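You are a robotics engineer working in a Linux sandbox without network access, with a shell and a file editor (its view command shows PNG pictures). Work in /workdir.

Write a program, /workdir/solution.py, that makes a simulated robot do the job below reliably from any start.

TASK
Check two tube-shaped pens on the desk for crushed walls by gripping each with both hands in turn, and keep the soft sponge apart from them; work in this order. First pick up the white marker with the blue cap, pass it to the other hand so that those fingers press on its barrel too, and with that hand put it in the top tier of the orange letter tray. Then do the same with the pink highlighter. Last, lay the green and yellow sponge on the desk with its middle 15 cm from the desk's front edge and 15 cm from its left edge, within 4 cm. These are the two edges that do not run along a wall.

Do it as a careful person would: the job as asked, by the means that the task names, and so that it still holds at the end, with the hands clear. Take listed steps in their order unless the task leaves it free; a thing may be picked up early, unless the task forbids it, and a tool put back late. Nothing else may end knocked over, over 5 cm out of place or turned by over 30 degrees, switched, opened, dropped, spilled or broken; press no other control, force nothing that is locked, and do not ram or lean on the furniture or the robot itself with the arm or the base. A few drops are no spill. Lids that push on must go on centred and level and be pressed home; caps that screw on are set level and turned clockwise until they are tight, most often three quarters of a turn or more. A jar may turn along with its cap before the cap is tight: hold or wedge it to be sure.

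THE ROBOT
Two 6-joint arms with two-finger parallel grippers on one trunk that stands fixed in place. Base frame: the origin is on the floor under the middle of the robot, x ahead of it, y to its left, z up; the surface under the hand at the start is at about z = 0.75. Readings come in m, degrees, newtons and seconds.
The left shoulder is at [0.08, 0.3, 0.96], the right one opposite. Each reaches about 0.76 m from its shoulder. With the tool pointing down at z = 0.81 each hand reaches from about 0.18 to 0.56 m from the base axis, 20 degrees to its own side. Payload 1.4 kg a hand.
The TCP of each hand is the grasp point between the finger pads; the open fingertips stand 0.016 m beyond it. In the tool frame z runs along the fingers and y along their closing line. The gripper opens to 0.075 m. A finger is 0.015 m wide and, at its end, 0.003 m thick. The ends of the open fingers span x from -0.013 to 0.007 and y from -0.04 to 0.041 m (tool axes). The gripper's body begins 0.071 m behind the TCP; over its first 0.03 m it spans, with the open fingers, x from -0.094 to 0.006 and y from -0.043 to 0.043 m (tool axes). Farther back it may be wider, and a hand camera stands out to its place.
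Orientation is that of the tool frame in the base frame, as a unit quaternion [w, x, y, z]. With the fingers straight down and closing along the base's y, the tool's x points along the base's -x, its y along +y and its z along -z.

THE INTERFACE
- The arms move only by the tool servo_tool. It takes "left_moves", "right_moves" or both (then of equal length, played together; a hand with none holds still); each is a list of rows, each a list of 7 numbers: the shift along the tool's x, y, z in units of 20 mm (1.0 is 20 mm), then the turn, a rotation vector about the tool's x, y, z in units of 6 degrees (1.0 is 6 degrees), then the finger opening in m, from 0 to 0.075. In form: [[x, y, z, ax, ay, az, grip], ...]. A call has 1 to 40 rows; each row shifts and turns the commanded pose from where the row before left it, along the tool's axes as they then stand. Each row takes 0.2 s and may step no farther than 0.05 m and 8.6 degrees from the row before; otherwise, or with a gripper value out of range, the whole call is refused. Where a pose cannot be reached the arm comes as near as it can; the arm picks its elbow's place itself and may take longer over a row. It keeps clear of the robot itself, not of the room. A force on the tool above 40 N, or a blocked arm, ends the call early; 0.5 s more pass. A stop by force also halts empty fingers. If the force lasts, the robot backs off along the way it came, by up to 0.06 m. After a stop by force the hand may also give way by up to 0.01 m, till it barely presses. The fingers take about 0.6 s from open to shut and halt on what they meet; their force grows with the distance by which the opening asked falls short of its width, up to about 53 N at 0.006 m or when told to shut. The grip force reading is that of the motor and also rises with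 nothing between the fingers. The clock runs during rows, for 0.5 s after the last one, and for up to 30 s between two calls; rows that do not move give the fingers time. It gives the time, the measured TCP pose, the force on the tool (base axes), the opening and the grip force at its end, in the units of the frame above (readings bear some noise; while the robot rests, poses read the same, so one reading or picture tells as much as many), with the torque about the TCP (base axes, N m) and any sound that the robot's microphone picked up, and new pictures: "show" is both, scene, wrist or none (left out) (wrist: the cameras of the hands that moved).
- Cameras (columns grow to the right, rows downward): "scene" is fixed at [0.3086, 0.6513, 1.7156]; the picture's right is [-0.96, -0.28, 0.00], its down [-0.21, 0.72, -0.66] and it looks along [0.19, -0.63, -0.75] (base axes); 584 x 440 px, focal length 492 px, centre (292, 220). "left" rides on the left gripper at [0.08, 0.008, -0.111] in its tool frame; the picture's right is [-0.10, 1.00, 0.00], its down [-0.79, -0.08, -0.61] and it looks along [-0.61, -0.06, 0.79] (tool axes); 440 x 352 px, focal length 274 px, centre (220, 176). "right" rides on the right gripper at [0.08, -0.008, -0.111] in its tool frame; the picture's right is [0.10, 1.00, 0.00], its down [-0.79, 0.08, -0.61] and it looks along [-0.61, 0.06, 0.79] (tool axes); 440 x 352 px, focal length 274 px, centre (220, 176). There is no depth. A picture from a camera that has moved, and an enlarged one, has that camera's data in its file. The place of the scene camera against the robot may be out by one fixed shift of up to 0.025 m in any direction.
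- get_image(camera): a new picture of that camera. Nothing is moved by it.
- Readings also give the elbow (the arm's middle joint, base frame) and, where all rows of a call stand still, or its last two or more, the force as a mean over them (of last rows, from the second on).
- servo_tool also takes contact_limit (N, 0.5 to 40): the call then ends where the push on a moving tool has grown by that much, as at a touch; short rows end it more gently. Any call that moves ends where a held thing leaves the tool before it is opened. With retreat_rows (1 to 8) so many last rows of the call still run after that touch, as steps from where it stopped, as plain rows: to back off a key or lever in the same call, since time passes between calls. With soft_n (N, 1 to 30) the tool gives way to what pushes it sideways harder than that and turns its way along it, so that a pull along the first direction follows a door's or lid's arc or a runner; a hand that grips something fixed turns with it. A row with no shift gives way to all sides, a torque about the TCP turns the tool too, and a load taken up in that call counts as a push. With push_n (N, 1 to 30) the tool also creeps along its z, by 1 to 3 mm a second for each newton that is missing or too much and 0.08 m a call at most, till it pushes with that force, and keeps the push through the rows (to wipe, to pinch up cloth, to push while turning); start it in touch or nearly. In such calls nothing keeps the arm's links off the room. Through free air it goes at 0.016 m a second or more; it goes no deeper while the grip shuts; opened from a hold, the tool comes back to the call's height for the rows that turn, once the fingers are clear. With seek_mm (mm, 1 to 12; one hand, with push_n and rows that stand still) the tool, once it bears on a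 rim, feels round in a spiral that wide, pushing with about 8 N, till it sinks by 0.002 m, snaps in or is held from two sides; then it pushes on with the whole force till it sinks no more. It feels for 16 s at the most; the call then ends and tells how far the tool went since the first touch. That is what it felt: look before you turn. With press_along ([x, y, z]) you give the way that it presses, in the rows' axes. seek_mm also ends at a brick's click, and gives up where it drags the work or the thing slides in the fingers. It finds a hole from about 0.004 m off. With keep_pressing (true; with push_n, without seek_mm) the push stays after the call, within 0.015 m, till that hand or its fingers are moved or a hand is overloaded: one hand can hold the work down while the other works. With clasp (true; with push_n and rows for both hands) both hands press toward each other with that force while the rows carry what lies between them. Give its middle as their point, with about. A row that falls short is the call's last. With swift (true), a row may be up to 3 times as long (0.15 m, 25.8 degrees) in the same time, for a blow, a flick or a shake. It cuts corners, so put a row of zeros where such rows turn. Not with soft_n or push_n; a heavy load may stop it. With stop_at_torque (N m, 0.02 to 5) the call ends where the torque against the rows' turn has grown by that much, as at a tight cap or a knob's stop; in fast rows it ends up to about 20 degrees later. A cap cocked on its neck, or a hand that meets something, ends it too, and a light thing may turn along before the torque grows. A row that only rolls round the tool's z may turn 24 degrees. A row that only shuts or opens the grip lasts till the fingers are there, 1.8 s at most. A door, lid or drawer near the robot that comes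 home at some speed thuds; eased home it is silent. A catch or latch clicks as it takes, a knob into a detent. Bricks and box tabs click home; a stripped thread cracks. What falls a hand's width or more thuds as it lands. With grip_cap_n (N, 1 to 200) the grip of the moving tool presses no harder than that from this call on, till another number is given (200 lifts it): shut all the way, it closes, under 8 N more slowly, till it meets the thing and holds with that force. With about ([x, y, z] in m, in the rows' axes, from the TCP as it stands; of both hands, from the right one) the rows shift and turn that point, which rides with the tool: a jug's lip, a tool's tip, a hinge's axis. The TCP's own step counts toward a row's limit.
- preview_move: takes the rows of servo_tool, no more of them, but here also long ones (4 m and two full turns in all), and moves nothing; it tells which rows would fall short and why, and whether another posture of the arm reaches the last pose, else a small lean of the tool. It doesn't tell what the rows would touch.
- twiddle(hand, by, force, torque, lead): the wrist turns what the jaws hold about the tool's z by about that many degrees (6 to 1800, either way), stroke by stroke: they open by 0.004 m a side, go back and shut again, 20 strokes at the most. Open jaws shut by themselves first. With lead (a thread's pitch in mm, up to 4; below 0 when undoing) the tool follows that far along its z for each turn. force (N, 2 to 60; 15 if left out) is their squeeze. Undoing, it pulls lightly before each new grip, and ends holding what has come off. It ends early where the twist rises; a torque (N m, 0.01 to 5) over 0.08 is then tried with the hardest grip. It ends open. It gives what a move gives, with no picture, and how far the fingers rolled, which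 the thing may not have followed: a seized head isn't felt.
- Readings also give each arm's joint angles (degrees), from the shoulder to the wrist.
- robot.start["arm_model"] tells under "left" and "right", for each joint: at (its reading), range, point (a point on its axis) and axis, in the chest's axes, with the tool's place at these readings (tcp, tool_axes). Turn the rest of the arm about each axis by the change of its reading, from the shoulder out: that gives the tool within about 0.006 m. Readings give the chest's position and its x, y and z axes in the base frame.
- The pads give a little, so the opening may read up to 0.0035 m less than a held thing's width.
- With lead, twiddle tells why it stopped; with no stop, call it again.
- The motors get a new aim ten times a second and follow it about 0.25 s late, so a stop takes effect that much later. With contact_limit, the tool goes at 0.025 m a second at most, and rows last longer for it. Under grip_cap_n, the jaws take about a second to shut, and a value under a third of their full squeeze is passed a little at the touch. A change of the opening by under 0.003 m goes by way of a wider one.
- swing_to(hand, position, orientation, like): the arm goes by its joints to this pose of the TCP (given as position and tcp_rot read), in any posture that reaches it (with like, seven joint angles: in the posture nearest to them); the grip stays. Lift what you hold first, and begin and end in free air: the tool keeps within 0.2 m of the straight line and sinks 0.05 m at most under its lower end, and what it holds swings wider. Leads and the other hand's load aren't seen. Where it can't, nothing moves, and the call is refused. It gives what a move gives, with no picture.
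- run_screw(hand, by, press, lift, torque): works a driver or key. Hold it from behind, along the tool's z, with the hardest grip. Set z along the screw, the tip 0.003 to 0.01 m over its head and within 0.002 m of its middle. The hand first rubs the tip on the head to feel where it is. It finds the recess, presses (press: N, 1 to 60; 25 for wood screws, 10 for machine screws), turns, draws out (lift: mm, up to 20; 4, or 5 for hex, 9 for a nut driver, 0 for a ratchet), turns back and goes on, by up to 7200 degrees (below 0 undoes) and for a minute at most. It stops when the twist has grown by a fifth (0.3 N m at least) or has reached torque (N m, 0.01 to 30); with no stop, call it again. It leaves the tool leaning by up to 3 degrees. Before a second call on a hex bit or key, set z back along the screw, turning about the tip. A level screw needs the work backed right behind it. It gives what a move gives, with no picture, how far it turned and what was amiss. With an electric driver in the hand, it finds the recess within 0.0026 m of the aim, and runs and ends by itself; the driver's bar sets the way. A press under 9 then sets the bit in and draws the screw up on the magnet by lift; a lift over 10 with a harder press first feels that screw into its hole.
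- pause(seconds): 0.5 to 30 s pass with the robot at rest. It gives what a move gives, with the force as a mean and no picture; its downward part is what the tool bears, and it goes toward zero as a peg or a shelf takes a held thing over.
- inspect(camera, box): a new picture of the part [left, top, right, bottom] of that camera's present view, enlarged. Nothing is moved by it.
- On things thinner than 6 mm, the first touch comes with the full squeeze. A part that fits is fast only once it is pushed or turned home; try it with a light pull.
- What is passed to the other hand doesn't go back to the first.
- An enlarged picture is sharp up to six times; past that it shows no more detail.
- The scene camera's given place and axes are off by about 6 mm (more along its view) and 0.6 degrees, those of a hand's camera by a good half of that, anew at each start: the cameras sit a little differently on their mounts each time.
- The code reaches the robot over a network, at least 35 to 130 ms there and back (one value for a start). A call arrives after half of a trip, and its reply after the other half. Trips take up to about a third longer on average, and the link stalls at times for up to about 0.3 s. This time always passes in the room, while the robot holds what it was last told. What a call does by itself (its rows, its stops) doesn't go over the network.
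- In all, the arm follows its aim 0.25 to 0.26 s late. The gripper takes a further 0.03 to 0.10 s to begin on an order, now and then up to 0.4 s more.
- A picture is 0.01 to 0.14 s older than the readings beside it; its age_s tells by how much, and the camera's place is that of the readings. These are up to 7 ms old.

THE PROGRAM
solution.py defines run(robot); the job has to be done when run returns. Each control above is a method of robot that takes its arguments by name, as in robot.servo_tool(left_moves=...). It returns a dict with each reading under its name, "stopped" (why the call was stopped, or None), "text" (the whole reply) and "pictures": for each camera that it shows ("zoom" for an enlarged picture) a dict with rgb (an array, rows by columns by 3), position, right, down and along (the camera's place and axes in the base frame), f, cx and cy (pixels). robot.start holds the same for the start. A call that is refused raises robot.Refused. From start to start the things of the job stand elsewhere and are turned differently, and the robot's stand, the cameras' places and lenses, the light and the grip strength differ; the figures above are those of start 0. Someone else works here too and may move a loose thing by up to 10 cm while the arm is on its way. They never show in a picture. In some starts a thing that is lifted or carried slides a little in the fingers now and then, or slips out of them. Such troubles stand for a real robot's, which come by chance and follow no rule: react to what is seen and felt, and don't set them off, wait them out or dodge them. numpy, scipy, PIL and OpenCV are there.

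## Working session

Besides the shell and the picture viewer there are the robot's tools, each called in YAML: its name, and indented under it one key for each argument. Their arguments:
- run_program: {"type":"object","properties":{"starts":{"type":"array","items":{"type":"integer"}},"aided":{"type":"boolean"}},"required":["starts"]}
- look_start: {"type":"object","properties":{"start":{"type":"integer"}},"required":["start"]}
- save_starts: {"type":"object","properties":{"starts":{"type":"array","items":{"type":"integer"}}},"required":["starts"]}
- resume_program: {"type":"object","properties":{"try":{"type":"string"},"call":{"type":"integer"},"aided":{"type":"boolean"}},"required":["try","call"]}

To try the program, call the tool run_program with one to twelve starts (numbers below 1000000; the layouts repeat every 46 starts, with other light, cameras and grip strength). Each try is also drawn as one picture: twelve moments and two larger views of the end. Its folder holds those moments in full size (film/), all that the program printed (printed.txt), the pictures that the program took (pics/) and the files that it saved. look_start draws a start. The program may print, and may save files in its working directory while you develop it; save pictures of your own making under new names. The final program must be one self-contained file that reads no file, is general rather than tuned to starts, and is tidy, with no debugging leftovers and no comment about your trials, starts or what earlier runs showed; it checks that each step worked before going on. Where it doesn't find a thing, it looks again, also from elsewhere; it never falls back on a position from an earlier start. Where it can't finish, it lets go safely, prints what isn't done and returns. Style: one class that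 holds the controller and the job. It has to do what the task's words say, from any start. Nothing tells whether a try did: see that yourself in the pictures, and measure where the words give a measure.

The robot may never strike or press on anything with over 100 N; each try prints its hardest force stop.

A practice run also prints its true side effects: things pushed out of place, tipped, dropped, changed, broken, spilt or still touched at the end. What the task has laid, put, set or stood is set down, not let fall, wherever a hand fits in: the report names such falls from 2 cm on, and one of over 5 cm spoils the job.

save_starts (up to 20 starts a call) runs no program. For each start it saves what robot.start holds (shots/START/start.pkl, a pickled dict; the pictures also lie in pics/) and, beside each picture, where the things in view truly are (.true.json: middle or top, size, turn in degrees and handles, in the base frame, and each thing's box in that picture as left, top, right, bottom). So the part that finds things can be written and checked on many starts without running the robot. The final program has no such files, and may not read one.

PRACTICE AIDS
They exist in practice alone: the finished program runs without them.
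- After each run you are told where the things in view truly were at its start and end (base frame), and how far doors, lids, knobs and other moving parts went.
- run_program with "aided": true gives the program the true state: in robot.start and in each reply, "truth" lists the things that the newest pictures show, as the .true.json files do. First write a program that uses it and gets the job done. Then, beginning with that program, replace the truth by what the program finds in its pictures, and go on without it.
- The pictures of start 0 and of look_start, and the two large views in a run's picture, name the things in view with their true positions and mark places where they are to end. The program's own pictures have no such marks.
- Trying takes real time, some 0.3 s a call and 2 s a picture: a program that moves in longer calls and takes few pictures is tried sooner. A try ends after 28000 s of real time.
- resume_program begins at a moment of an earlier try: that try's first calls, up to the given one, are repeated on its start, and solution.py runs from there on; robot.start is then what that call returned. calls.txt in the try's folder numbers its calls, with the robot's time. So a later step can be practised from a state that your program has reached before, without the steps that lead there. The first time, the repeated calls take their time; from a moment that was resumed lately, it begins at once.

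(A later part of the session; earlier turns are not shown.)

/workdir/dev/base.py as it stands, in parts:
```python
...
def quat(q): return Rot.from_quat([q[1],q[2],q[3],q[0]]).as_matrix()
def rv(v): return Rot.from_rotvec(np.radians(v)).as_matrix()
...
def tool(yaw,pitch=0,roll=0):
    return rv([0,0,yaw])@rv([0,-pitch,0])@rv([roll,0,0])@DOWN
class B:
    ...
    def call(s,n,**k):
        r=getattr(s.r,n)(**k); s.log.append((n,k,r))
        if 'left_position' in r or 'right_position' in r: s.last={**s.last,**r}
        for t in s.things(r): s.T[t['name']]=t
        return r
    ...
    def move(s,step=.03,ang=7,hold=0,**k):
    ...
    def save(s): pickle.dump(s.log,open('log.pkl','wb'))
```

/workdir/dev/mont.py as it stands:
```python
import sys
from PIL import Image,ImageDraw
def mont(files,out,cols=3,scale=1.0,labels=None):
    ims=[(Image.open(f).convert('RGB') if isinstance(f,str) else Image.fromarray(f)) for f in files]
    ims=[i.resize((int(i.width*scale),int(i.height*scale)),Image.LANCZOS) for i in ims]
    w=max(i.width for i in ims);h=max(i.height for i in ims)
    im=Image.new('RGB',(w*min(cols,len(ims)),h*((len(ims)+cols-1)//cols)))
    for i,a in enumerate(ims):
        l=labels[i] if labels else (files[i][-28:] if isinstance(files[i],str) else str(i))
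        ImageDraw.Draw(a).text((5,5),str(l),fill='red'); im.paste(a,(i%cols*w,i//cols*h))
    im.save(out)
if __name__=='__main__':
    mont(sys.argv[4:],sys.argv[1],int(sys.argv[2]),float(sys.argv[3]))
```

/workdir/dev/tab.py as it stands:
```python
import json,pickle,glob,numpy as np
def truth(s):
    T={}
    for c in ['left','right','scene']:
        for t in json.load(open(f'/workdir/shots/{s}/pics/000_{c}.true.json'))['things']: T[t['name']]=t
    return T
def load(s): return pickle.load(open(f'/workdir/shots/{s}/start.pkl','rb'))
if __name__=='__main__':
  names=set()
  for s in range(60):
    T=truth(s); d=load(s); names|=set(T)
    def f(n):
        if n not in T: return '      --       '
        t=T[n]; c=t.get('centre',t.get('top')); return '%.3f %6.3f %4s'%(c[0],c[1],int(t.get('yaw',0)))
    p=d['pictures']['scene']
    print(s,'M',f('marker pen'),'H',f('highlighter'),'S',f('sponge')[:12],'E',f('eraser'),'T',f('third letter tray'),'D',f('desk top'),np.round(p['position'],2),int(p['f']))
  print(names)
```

View /workdir/runs/005_start0/film.png

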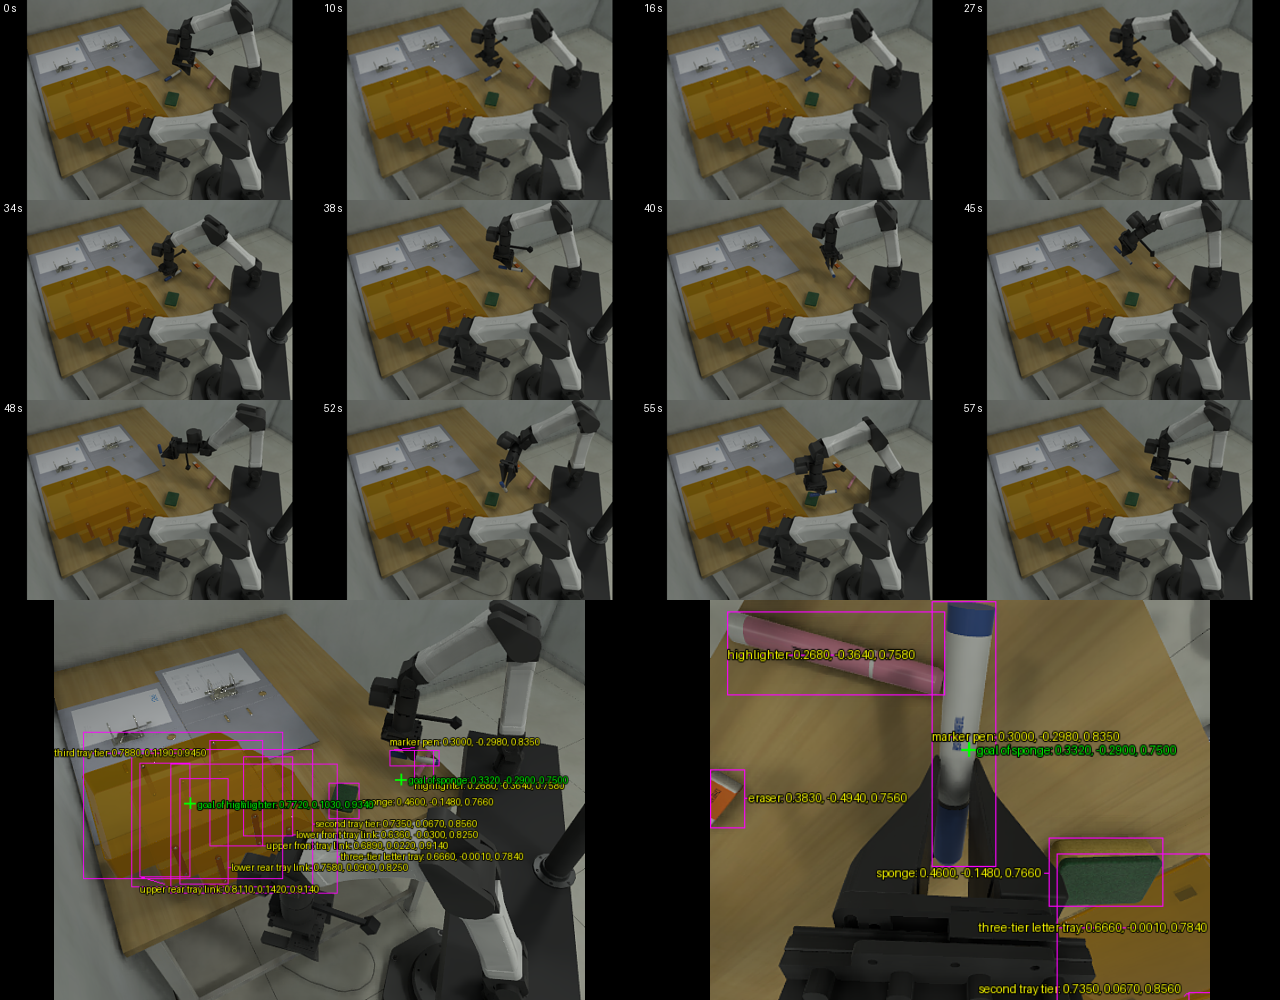

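```bash
cd /workdir; P=runs/005_start0/pics; cat $P/004_zoom.json $P/006_zoom.json $P/049_zoom.json; python3 dev/mont.py v/a.png 3 1.1 $P/004_zoom.png $P/006_zoom.png $P/049_zoom.png $P/009_right.png $P/048_right.png $P/050_right.png $P/052_right.png $P/059_right.png $P/059_scene.png; head -20 runs/005_start0/calls.txt; python3 -c "
import pickle
L=pickle.load(open('runs/005_start0/log.pkl','rb'))
for n,k,r in L:
    if n=='inspect': print(k,r['pictures']['zoom']['rgb'].shape, r['text'])
"
```

```text
{"position": [0.3086, 0.6513, 1.7156], "right": [-0.9599, -0.2804, 0.0], "down": [-0.2106, 0.7209, -0.6603], "along": [0.1851, -0.6338, -0.751], "f": 1546.3, "cx": 78.3, "cy": 565.7, "age_s": 0.025}{"position": [0.3086, 0.6513, 1.7156], "right": [-0.9599, -0.2804, 0.0], "down": [-0.2106, 0.7209, -0.6603], "along": [0.1851, -0.6338, -0.751], "f": 957.8, "cx": 529.5, "cy": 200.5, "age_s": 0.033}{"position": [0.4736, -0.4266, 0.9266], "right": [-0.9086, 0.4176, -0.0096], "down": [0.3226, 0.7162, 0.6188], "along": [0.2653, 0.5592, -0.7855], "f": 401.3, "cx": 220.0, "cy": 170.1, "age_s": 0.035}1 0.8 s servo_tool
2 1.6 s servo_tool
3 2.3 s servo_tool
4 2.4 s inspect
5 2.5 s inspect
6 2.5 s inspect
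7 2.6 s inspect
8 2.7 s preview_move
9 5.0 s servo_tool
10 5.8 s servo_tool
11 6.6 s servo_tool
12 7.4 s servo_tool
13 8.2 s servo_tool
14 8.9 s servo_tool
15 9.7 s servo_tool
16 10.5 s servo_tool
17 11.2 s servo_tool
18 12.0 s servo_tool
19 12.8 s servo_tool
20 13.6 s servo_tool
{'camera': 'scene', 'box': [290, 40, 430, 180]} (440, 584, 3) 3.14 times; it has an f, cx and cy of its own
{'camera': 'scene', 'box': [0, 0, 584, 440]} (440, 584, 3) 1.00 times; it has an f, cx and cy of its own
{'camera': 'scene', 'box': [20, 130, 320, 330]} (440, 584, 3) 1.95 times; it has an f, cx and cy of its own
{'camera': 'right', 'box': [0, 0, 440, 352]} (352, 440, 3) 1.00 times; it has an f, cx and cy of its own
{'camera': 'right', 'box': [110, 60, 330, 300]} (352, 440, 3) 1.47 times; it has an f, cx and cy of its own
```

View /workdir/v/a.png

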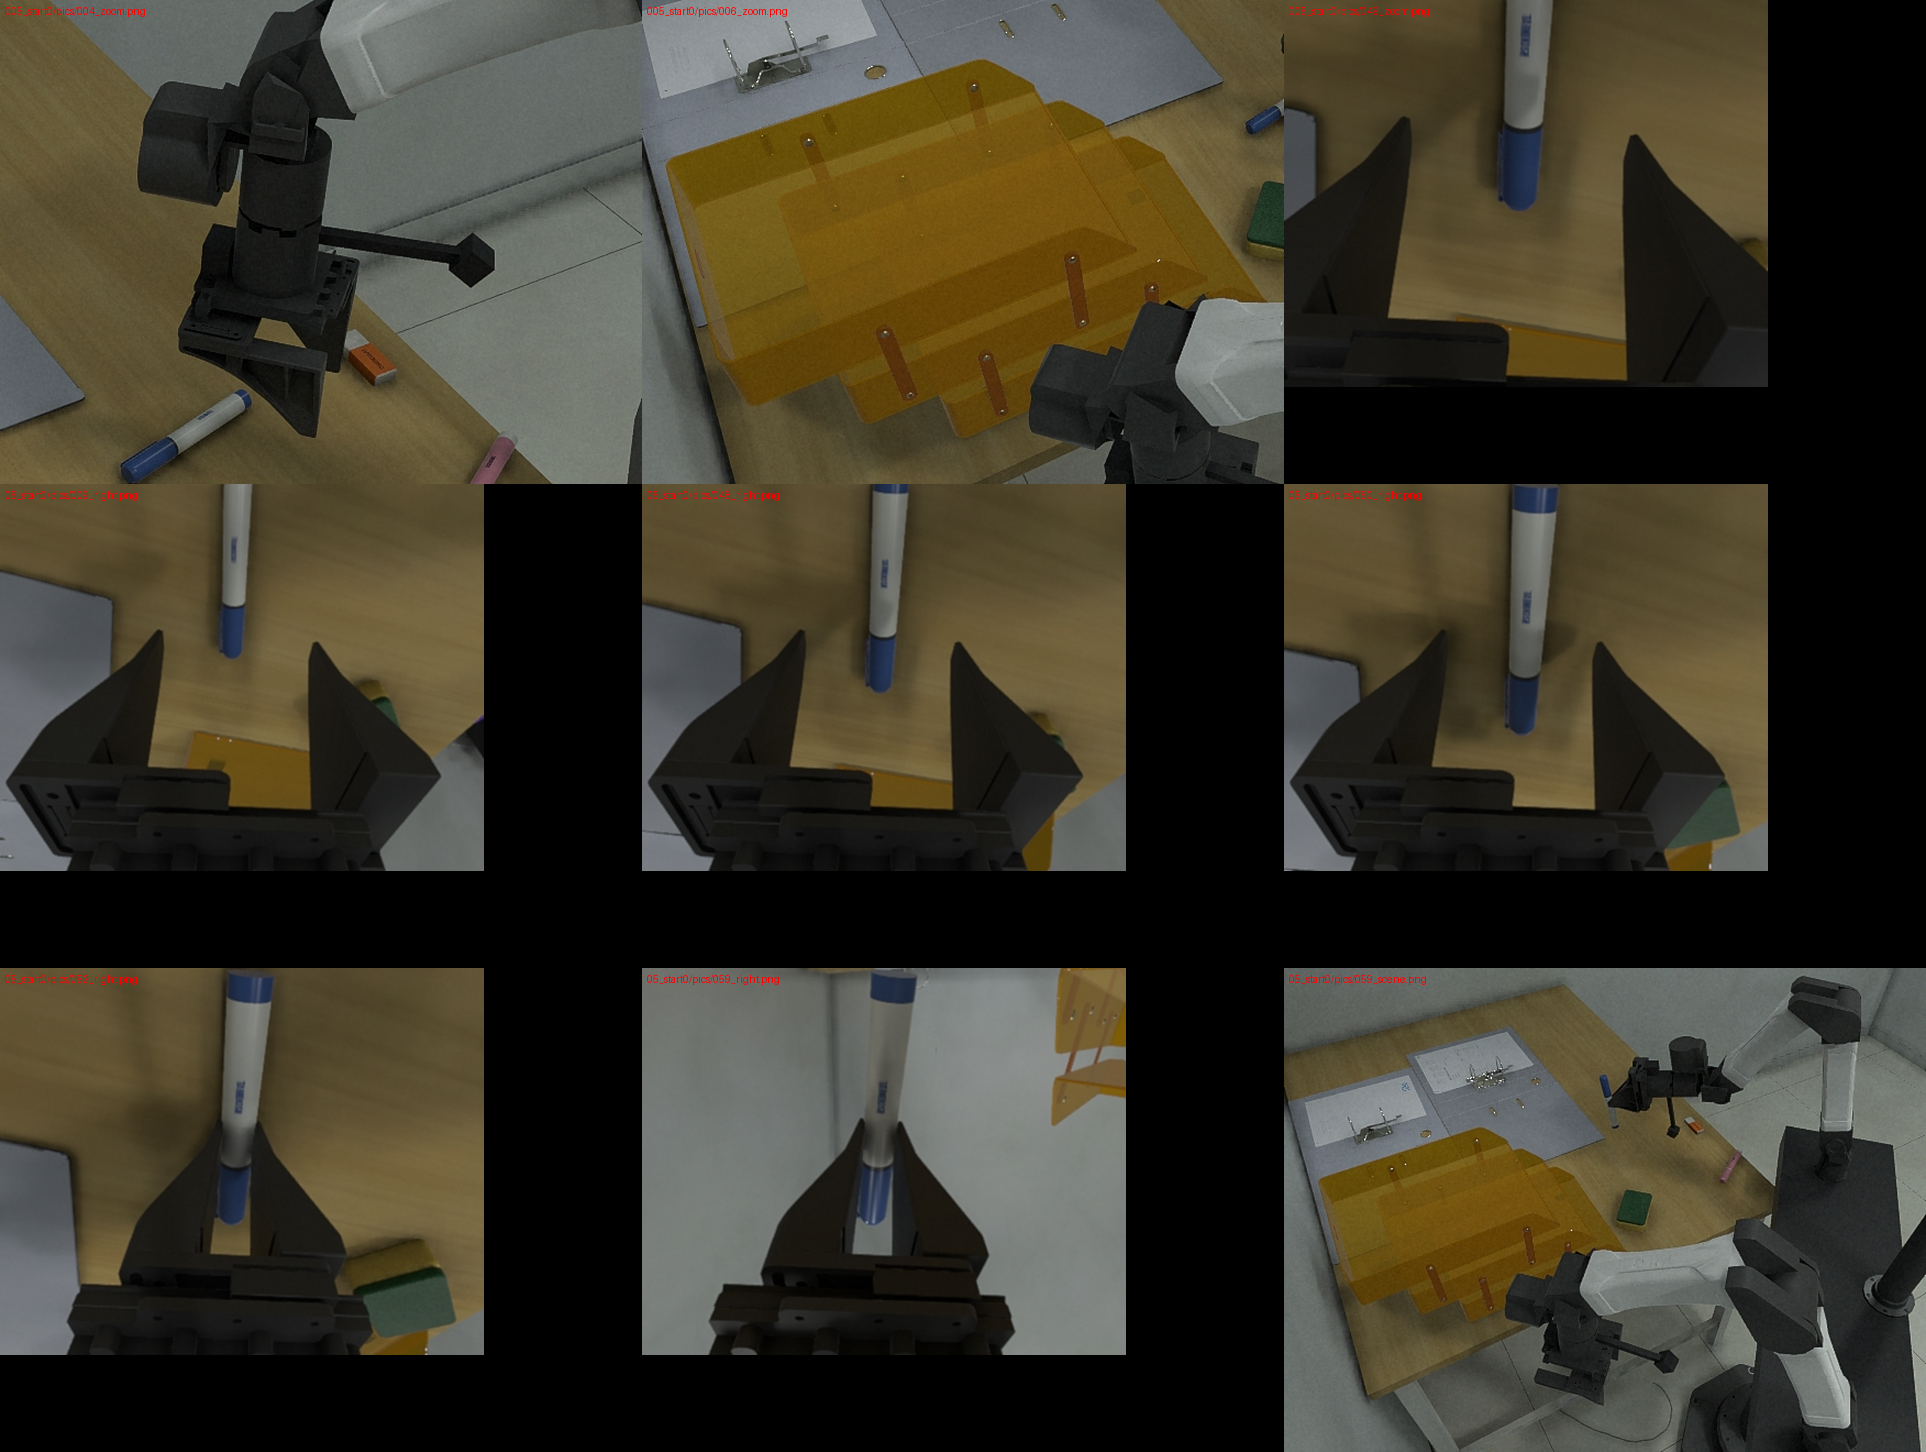

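```bash
cd /workdir; cat > dev/kin.py <<'E'
import numpy as np, pickle
from scipy.spatial.transform import Rotation as Rot
def fk(m,q):
    p=np.array(m['tcp'],float); R=np.array(m['tool_axes']).T
    for j in [6,5,4,3,1,0]:
        a=np.array(m['axis'][j]); a/=np.linalg.norm(a); Q=Rot.from_rotvec(a*np.radians(q[j]-m['at'][j])).as_matrix(); o=np.array(m['point'][j])
        p=o+Q@(p-o); R=Q@R
    return p+[0,0,.96],R
if __name__=='__main__':
    L=pickle.load(open('runs/005_start0/log.pkl','rb')); m=L[0][2]['arm_model']['right']
    for n,k,r in L[-14:]:
        if n=='servo_tool':
            p,R=fk(m,r['right_joint angles']); print(np.round((p-r['right_position'])*1e3,1))
    import sys; sys.path.insert(0,'dev')
    from tab import *
    print({truth(s)['marker pen']['foot_top_z'][0] for s in range(60)},{truth(s)['third letter tray']['top'][2] for s in range(60)},{truth(s)['third tray tier']['now'] for s in range(60)})
    print({tuple(truth(s)['marker pen']['size']) for s in range(60)},{tuple(truth(s)['highlighter']['size']) for s in range(60)},{truth(s)['sponge'].get('top_z') for s in range(60)})
    p=load(26)['pictures']['scene']; print(p['position'],p['along'])
    p=load(33)['pictures']['scene']; print(p['position'],p['along'])
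    p=load(31)['pictures']['scene']; print(p['position'],p['along'])
E
python3 dev/kin.py
cat dev/base.py > solution.py; cat >> solution.py <<'E'
def proj(c,P):
    d=np.array(P)-c['position']; z=d@c['along']; return np.array([c['cx']+c['f']*(d@c['right'])/z,c['cy']+c['f']*(d@c['down'])/z]),z
def run(robot):
    b=B(robot); c=robot.start['pictures']['scene']
    def zoom(P,half):
        u,z=proj(c,P); h=half*c['f']/z
        b.call('inspect',camera='scene',box=[int(max(0,u[0]-h)),int(max(0,u[1]-h)),int(min(584,u[0]+h)),int(min(440,u[1]+h))])
    try:
        for n in['marker pen','highlighter','sponge']: zoom(b.T[n]['centre'],.08)
        zoom(b.T['second tray tier']['centre'],.3)
        zoom(b.T['second tray tier']['handles'][0],.18)
        P=np.array([.42,-.15,.98]); v=P-c['position']; v/=np.linalg.norm(v)
        z=np.cross([0,0,1],v); z/=np.linalg.norm(z)
        if z[0]<0: z=-z
        b.move(right=(b.cmd['right'][0]+[0,0,.06],tool(0,20)))
        R=np.stack([np.cross(v,z),v,z],1)
        for a in [0,-90 if (R@rv([0,0,-90]))[2,0]<0 else 90]:
            b.grip['right']=.075
            Q=R@rv([0,0,a]); b.move(right=(P+[.1,-.1,0],Q)); zoom(P+[.1,-.1,0]+Q@[-.02,0,-.11],.16)
            b.grip['right']=.018;b.move(right=b.cmd['right']); zoom(P+[.1,-.1,0]+Q@[-.02,0,-.05],.09)
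    finally: b.save()
E
```

```text
[ 0.  -0.2 -0.4]
[-0.2 -0.2 -0.3]
[ 0.4 -0.3 -0. ]
[0.2 0.  0.3]
[ 0.4 -0.3  0.2]
[0.  0.2 0.2]
[ 0.1 -0.5  0. ]
[0.2 0.1 0.4]
[-0.1  0.1 -0.4]
[-0.2  0.1 -0.3]
[-0.2  0.2  0.1]
[ 0.1 -0.1 -0. ]
[-0.4  0.1 -0.2]Traceback (most recent call last):
  File "/workdir/dev/kin.py", line 16, in <module>
    print({truth(s)['marker pen']['foot_top_z'][0] for s in range(60)},{truth(s)['third letter tray']['top'][2] for s in range(60)},{truth(s)['third tray tier']['now'] for s in range(60)})
                                                                                                                                     ~~~~~~~~^^^^^^^^^^^^^^^^^^^
KeyError: 'third tray tier'
```

run_program:
  starts: [26]
  aided: true

```text
start 26: the program ran to its end; ended at 11 s after 14 calls; force stops 0; side effects: none; picture: runs/006_start26/film.png
truly, at the start (base frame, m): marker pen middle [0.549, -0.271, 0.759], turned 74.0 degrees; third letter tray top [0.761, 0.092, 0.934], turned -46.0 degrees; highlighter middle [0.46, -0.417, 0.758], turned 4.0 degrees; sponge middle [0.398, -0.077, 0.766]; desk top top [0.894, -0.377, 0.75], turned -45.0 degrees; eraser middle [0.372, -0.505, 0.756], turned -45.0 degrees; lower front tray link middle [0.625, -0.041, 0.825], turned to 0.0 degrees (shut 0.0, open 39.0); upper front tray link middle [0.678, 0.011, 0.914], turned to 0.0 degrees (shut 0.0, open 39.0); second tray tier middle [0.723, 0.056, 0.856], turned to 0.0 degrees (shut 0.0, open 39.0); lower rear tray link middle [0.747, 0.079, 0.825], turned to 0.0 degrees (shut 0.0, open 39.0); three-tier letter tray middle [0.654, -0.012, 0.784], turned -46.0 degrees; third tray tier middle [0.776, 0.108, 0.945], turned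 to 0.0 degrees (shut 0.0, open 39.0); upper rear tray link middle [0.8, 0.131, 0.914], turned to 0.0 degrees (shut 0.0, open 39.0); voucher file cover middle [0.818, -0.353, 0.752], turned to -0.0 degrees (shut 101.0, open 0.0)
truly, at the end (base frame, m): marker pen middle [0.549, -0.271, 0.759], turned 74.0 degrees; third letter tray top [0.761, 0.092, 0.934], turned -46.0 degrees; highlighter middle [0.46, -0.417, 0.758], turned 4.0 degrees; sponge middle [0.398, -0.077, 0.766]; desk top top [0.894, -0.377, 0.75], turned -45.0 degrees; lower front tray link middle [0.625, -0.041, 0.825], turned to 0.0 degrees (shut 0.0, open 39.0); upper front tray link middle [0.678, 0.011, 0.914], turned to 0.0 degrees (shut 0.0, open 39.0); three-tier letter tray middle [0.654, -0.012, 0.784], turned -46.0 degrees; eraser middle [0.372, -0.505, 0.756], turned -45.0 degrees; voucher file cover middle [0.818, -0.353, 0.752], turned to -0.0 degrees (shut 101.0, open 0.0); second tray tier middle [0.723, 0.056, 0.856], turned to 0.0 degrees (shut 0.0, open 39.0); lower rear tray link middle [0.747, 0.079, 0.825], turned to 0.0 degrees (shut 0.0, open 39.0); third tray tier middle [0.776, 0.108, 0.945], turned to 0.0 degrees (shut 0.0, open 39.0); upper rear tray link middle [0.8, 0.131, 0.914], turned to 0.0 degrees (shut 0.0, open 39.0)
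truly, parts that move: lower front tray link turns from 0 (shut) to 39 (open) degrees: 0 at the start, 0 to 0 on the way, 0 at the end; upper front tray link turns from 0 (shut) to 39 (open) degrees: 0 at the start, 0 to 0 on the way, 0 at the end; second tray tier turns from 0 (shut) to 39 (open) degrees: 0 at the start, 0 to 0 on the way, 0 at the end; lower rear tray link turns from 0 (shut) to 39 (open) degrees: 0 at the start, 0 to 0 on the way, 0 at the end; third tray tier turns from 0 (shut) to 39 (open) degrees: 0 at the start, 0 to 0 on the way, 0 at the end; upper rear tray link turns from 0 (shut) to 39 (open) degrees: 0 at the start, 0 to 0 on the way, 0 at the end; voucher file cover turns from 101 (shut) to 0 (open) degrees: -0 at the start, -0 to -0 on the way, -0 at the end
1.8 right cmd [ 0.398 -0.303  0.944] err mm [ 0.3 -0.2 -1.1] deg [-0.5  0.5 -0.3] F [5.6, -0.6, 1.0] w 0.075 0.0 [-0.3, 6.5, 0.0, 105.9, 48.1, 90.5, -0.2] None
4.7 right cmd [ 0.52 -0.25  0.98] err mm [ 1.3 -0.5  3.6] deg [ 0.5 -0.2 -0.2] F [0.4, 0.1, 1.3] w 0.075 0.0 [21.3, 17.7, 0.0, 138.1, -65.9, 124.7, -47.4] None
6.0 right cmd [ 0.52 -0.25  0.98] err mm [ 1.3 -0.1  2.5] deg [ 0.1 -0.1 -0. ] F [1.0, 0.8, 0.7] w 0.018 0.1 [21.3, 17.9, 0.0, 138.2, -66.3, 124.6, -47.7] None
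9.4 right cmd [ 0.52 -0.25  0.98] err mm [0.5 1.3 1.1] deg [-0.3  0.2 -0.3] F [1.1, 1.2, 1.2] w 0.075 0.1 [11.9, 12.2, 0.0, 145.5, -67.7, 115.3, 41.9] None
11.1 right cmd [ 0.52 -0.25  0.98] err mm [0.5 1.3 1. ] deg [-0.3  0.2 -0.3] F [-0.4, 0.4, 1.4] w 0.0183 0.0 [11.9, 12.2, 0.0, 145.5, -67.7, 115.3, 41.9] None
```

```bash
cd /workdir; cat > dev/ortho.py <<'E'
import sys; sys.path.insert(0,'/workdir/dev')
import numpy as np, pickle, cv2
from base import *
from mont import mont
def proj(c,P):
    d=np.array(P)-c['position']; z=d@c['along']; return np.stack([c['cx']+c['f']*(d@c['right'])/z,c['cy']+c['f']*(d@c['down'])/z],-1)
def ortho(c,o,a,b,ra,rb,res,gamma=1,grid=.02):
    A,Bb=np.meshgrid(np.arange(*ra,res),np.arange(*rb,res))
    u=proj(c,np.array(o)+A[...,None]*a+Bb[...,None]*b).astype(np.float32)-.5
    im=cv2.remap(c['rgb'],u[...,0],u[...,1],cv2.INTER_CUBIC); im=(255*(im/255.)**gamma).astype(np.uint8); g=im.copy()
    for t in np.arange(np.ceil(ra[0]/grid),ra[1]/grid):
        x=int((t*grid-ra[0])/res); cv2.line(g,(x,0),(x,9999),(255,0,0),1); cv2.putText(im,'%d'%round(t*grid*1e3),(x,25),0,.33,(255,255,0))
    for t in np.arange(np.ceil(rb[0]/grid),rb[1]/grid):
        x=int((t*grid-rb[0])/res); cv2.line(g,(0,x),(9999,x),(255,0,0),1); cv2.putText(im,'%d'%round(t*grid*1e3),(2,x),0,.33,(255,255,0))
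    return cv2.addWeighted(im,.75,g,.25,0)
if __name__=='__main__':
    L=pickle.load(open('runs/006_start26/log.pkl','rb')); out=[]; i=0; last=None
    for n,k,r in L:
        if n=='servo_tool': last=r
        if n=='inspect' and last:
            R=quat(last['right_tcp_rot'])
            out.append(ortho(r['pictures']['zoom'],last['right_position'],R[:,2],R[:,i//2],(-.3,.05) if i%2==0 else (-.17,.04),(-.15,.13) if i%2==0 else (-.11,.06),.0004 if i%2==0 else .00024,.5)); i+=1
    mont(out,'v/a.png',2)
E
python3 dev/ortho.py; P=runs/006_start26/pics; python3 dev/mont.py v/b.png 3 1 $P/00[1-5]_zoom.png
```

```text
(no output)
```

View /workdir/v/a.png

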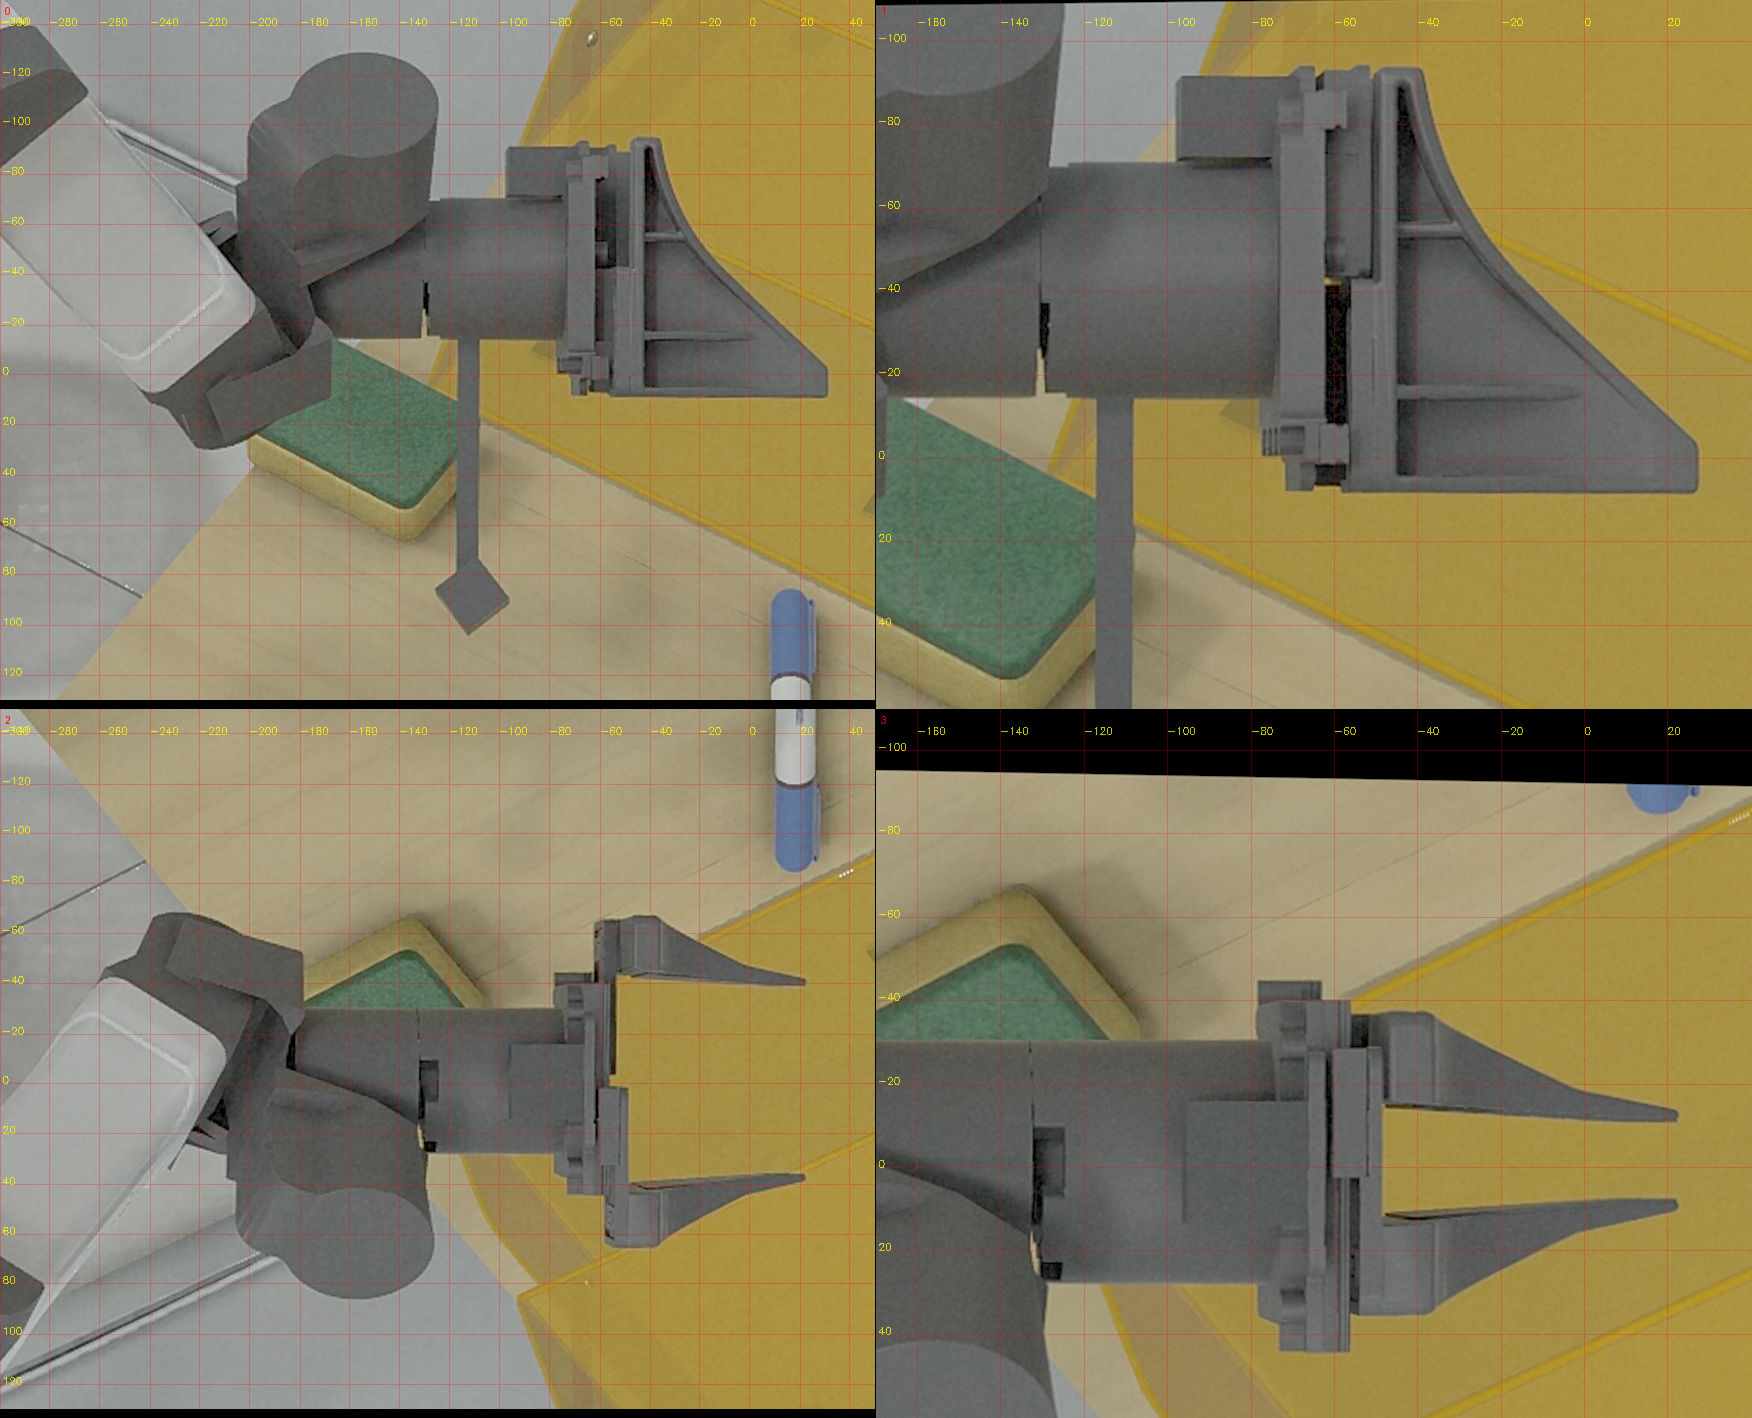

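View /workdir/v/b.png

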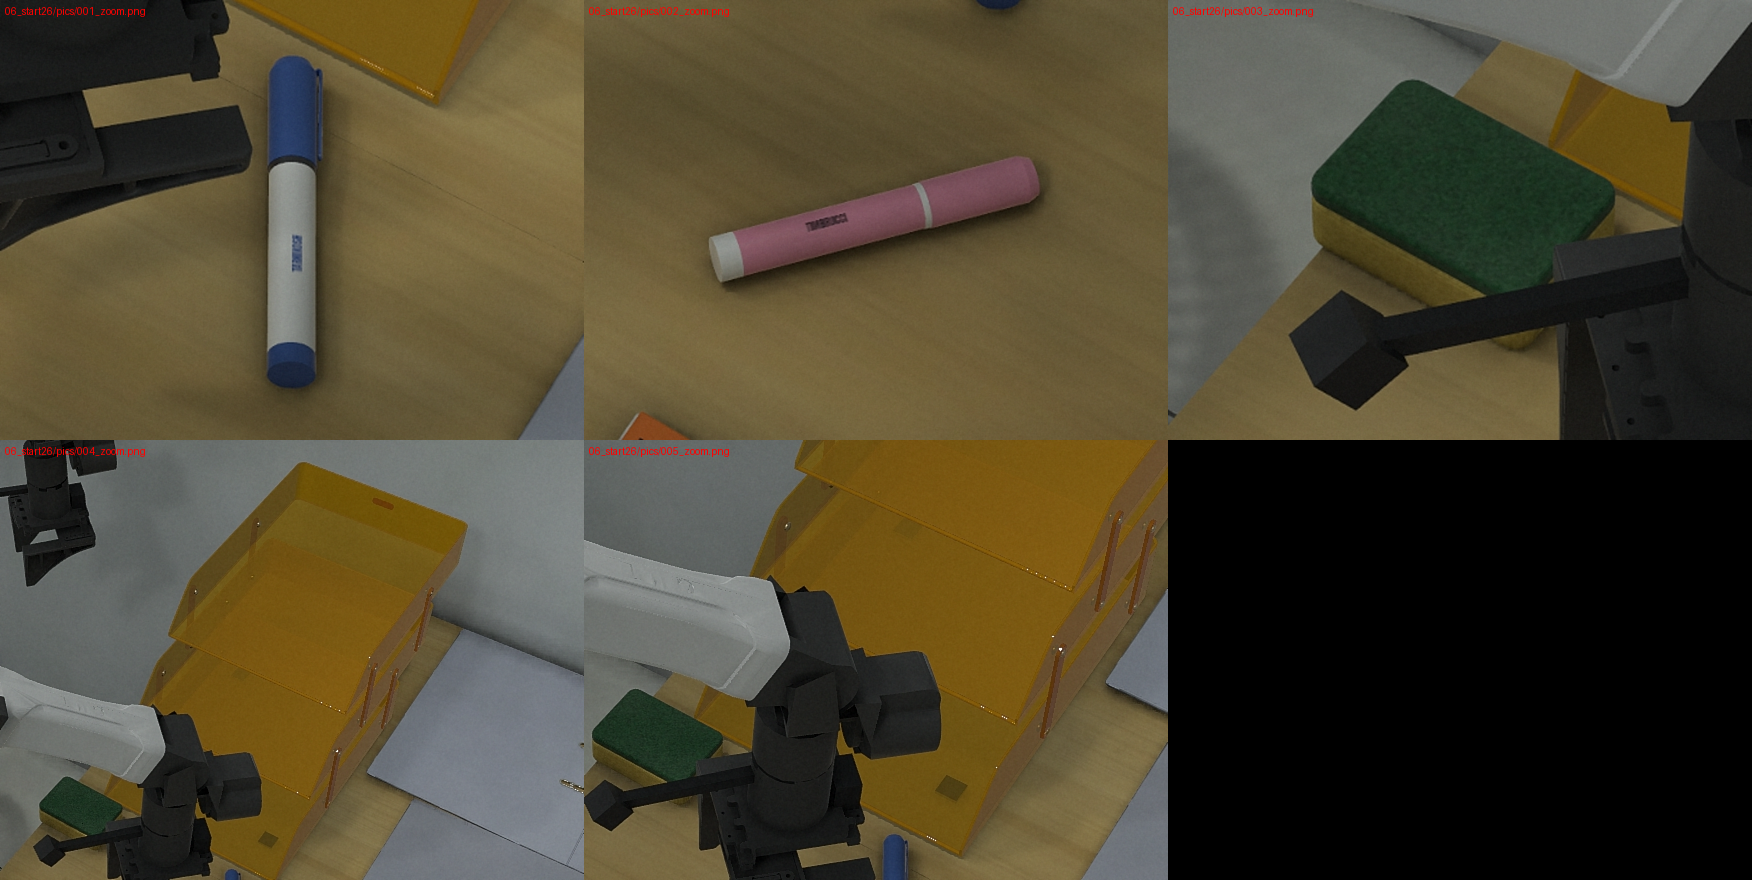

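```bash
cd /workdir; cat > dev/t1.py <<'E'
from ortho import *
from tab import *
L=pickle.load(open('runs/006_start26/log.pkl','rb')); T=truth(26)
Z=[r['pictures']['zoom'] for n,k,r in L if n=='inspect']
out=[]
for c,n in zip(Z,['marker pen','highlighter']):
    t=T[n]; a=rv([0,0,t['yaw']])[:,0]; v=np.array(t['centre'])-c['position']; b=np.cross(v,a); b/=np.linalg.norm(b)
    out.append(ortho(c,t['centre'],a,b,(-.09,.09),(-.03,.03),.0002,.8,.01))
R=rv([0,0,44.4]); o=np.array(T['three-tier letter tray']['centre']); o[2]=.75
for s in(-1,1): out.append(ortho(Z[3],o+s*.125*R[:,1],R[:,0],-R[:,2],(-.22,.36),(-.28,.03),.00065,.8))
L=pickle.load(open('runs/005_start0/log.pkl','rb')); T=truth(0)
Z=[r['pictures']['zoom'] for n,k,r in L if n=='inspect'];o=np.array(T['three-tier letter tray']['centre']); o[2]=.75
for s in(-1,1): out.append(ortho(Z[2],o+s*.125*R[:,1],R[:,0],-R[:,2],(-.22,.36),(-.28,.03),.00065,.8))
mont(out,'v/a.png',2)
E=[]
for s in range(60):
    c=load(s)['pictures']['scene']; e=[]
    for t in json.load(open(f'shots/{s}/pics/000_scene.true.json'))['things']:
        if t['name'] in('marker pen','highlighter','eraser'):
            b=t['box']
            if min(b)<=0: continue
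            z=(np.array(t['centre'])-c['position'])@c['along']
            e.append((np.array([b[0]+b[2],b[1]+b[3]])/2-proj(c,t['centre']))*z/c['f']*1e3)
    E.append(np.mean(e,0))
E=np.array(E); print(E.mean(0),E.std(0),abs(E).max(0))
print({truth(s)['marker pen']['foot_top_z'][0] for s in range(60)},{truth(s)['third letter tray']['top'][2] for s in range(60)})
print({tuple(truth(s)['marker pen']['size']) for s in range(60)},{tuple(truth(s)['highlighter']['size']) for s in range(60)},{truth(s)['sponge'].get('top_z') for s in range(60)})
E
python3 dev/t1.py
```

```text
Traceback (most recent call last):
  File "/workdir/dev/t1.py", line 20, in <module>
    b=t['box']
      ~^^^^^^^
KeyError: 'box'
```

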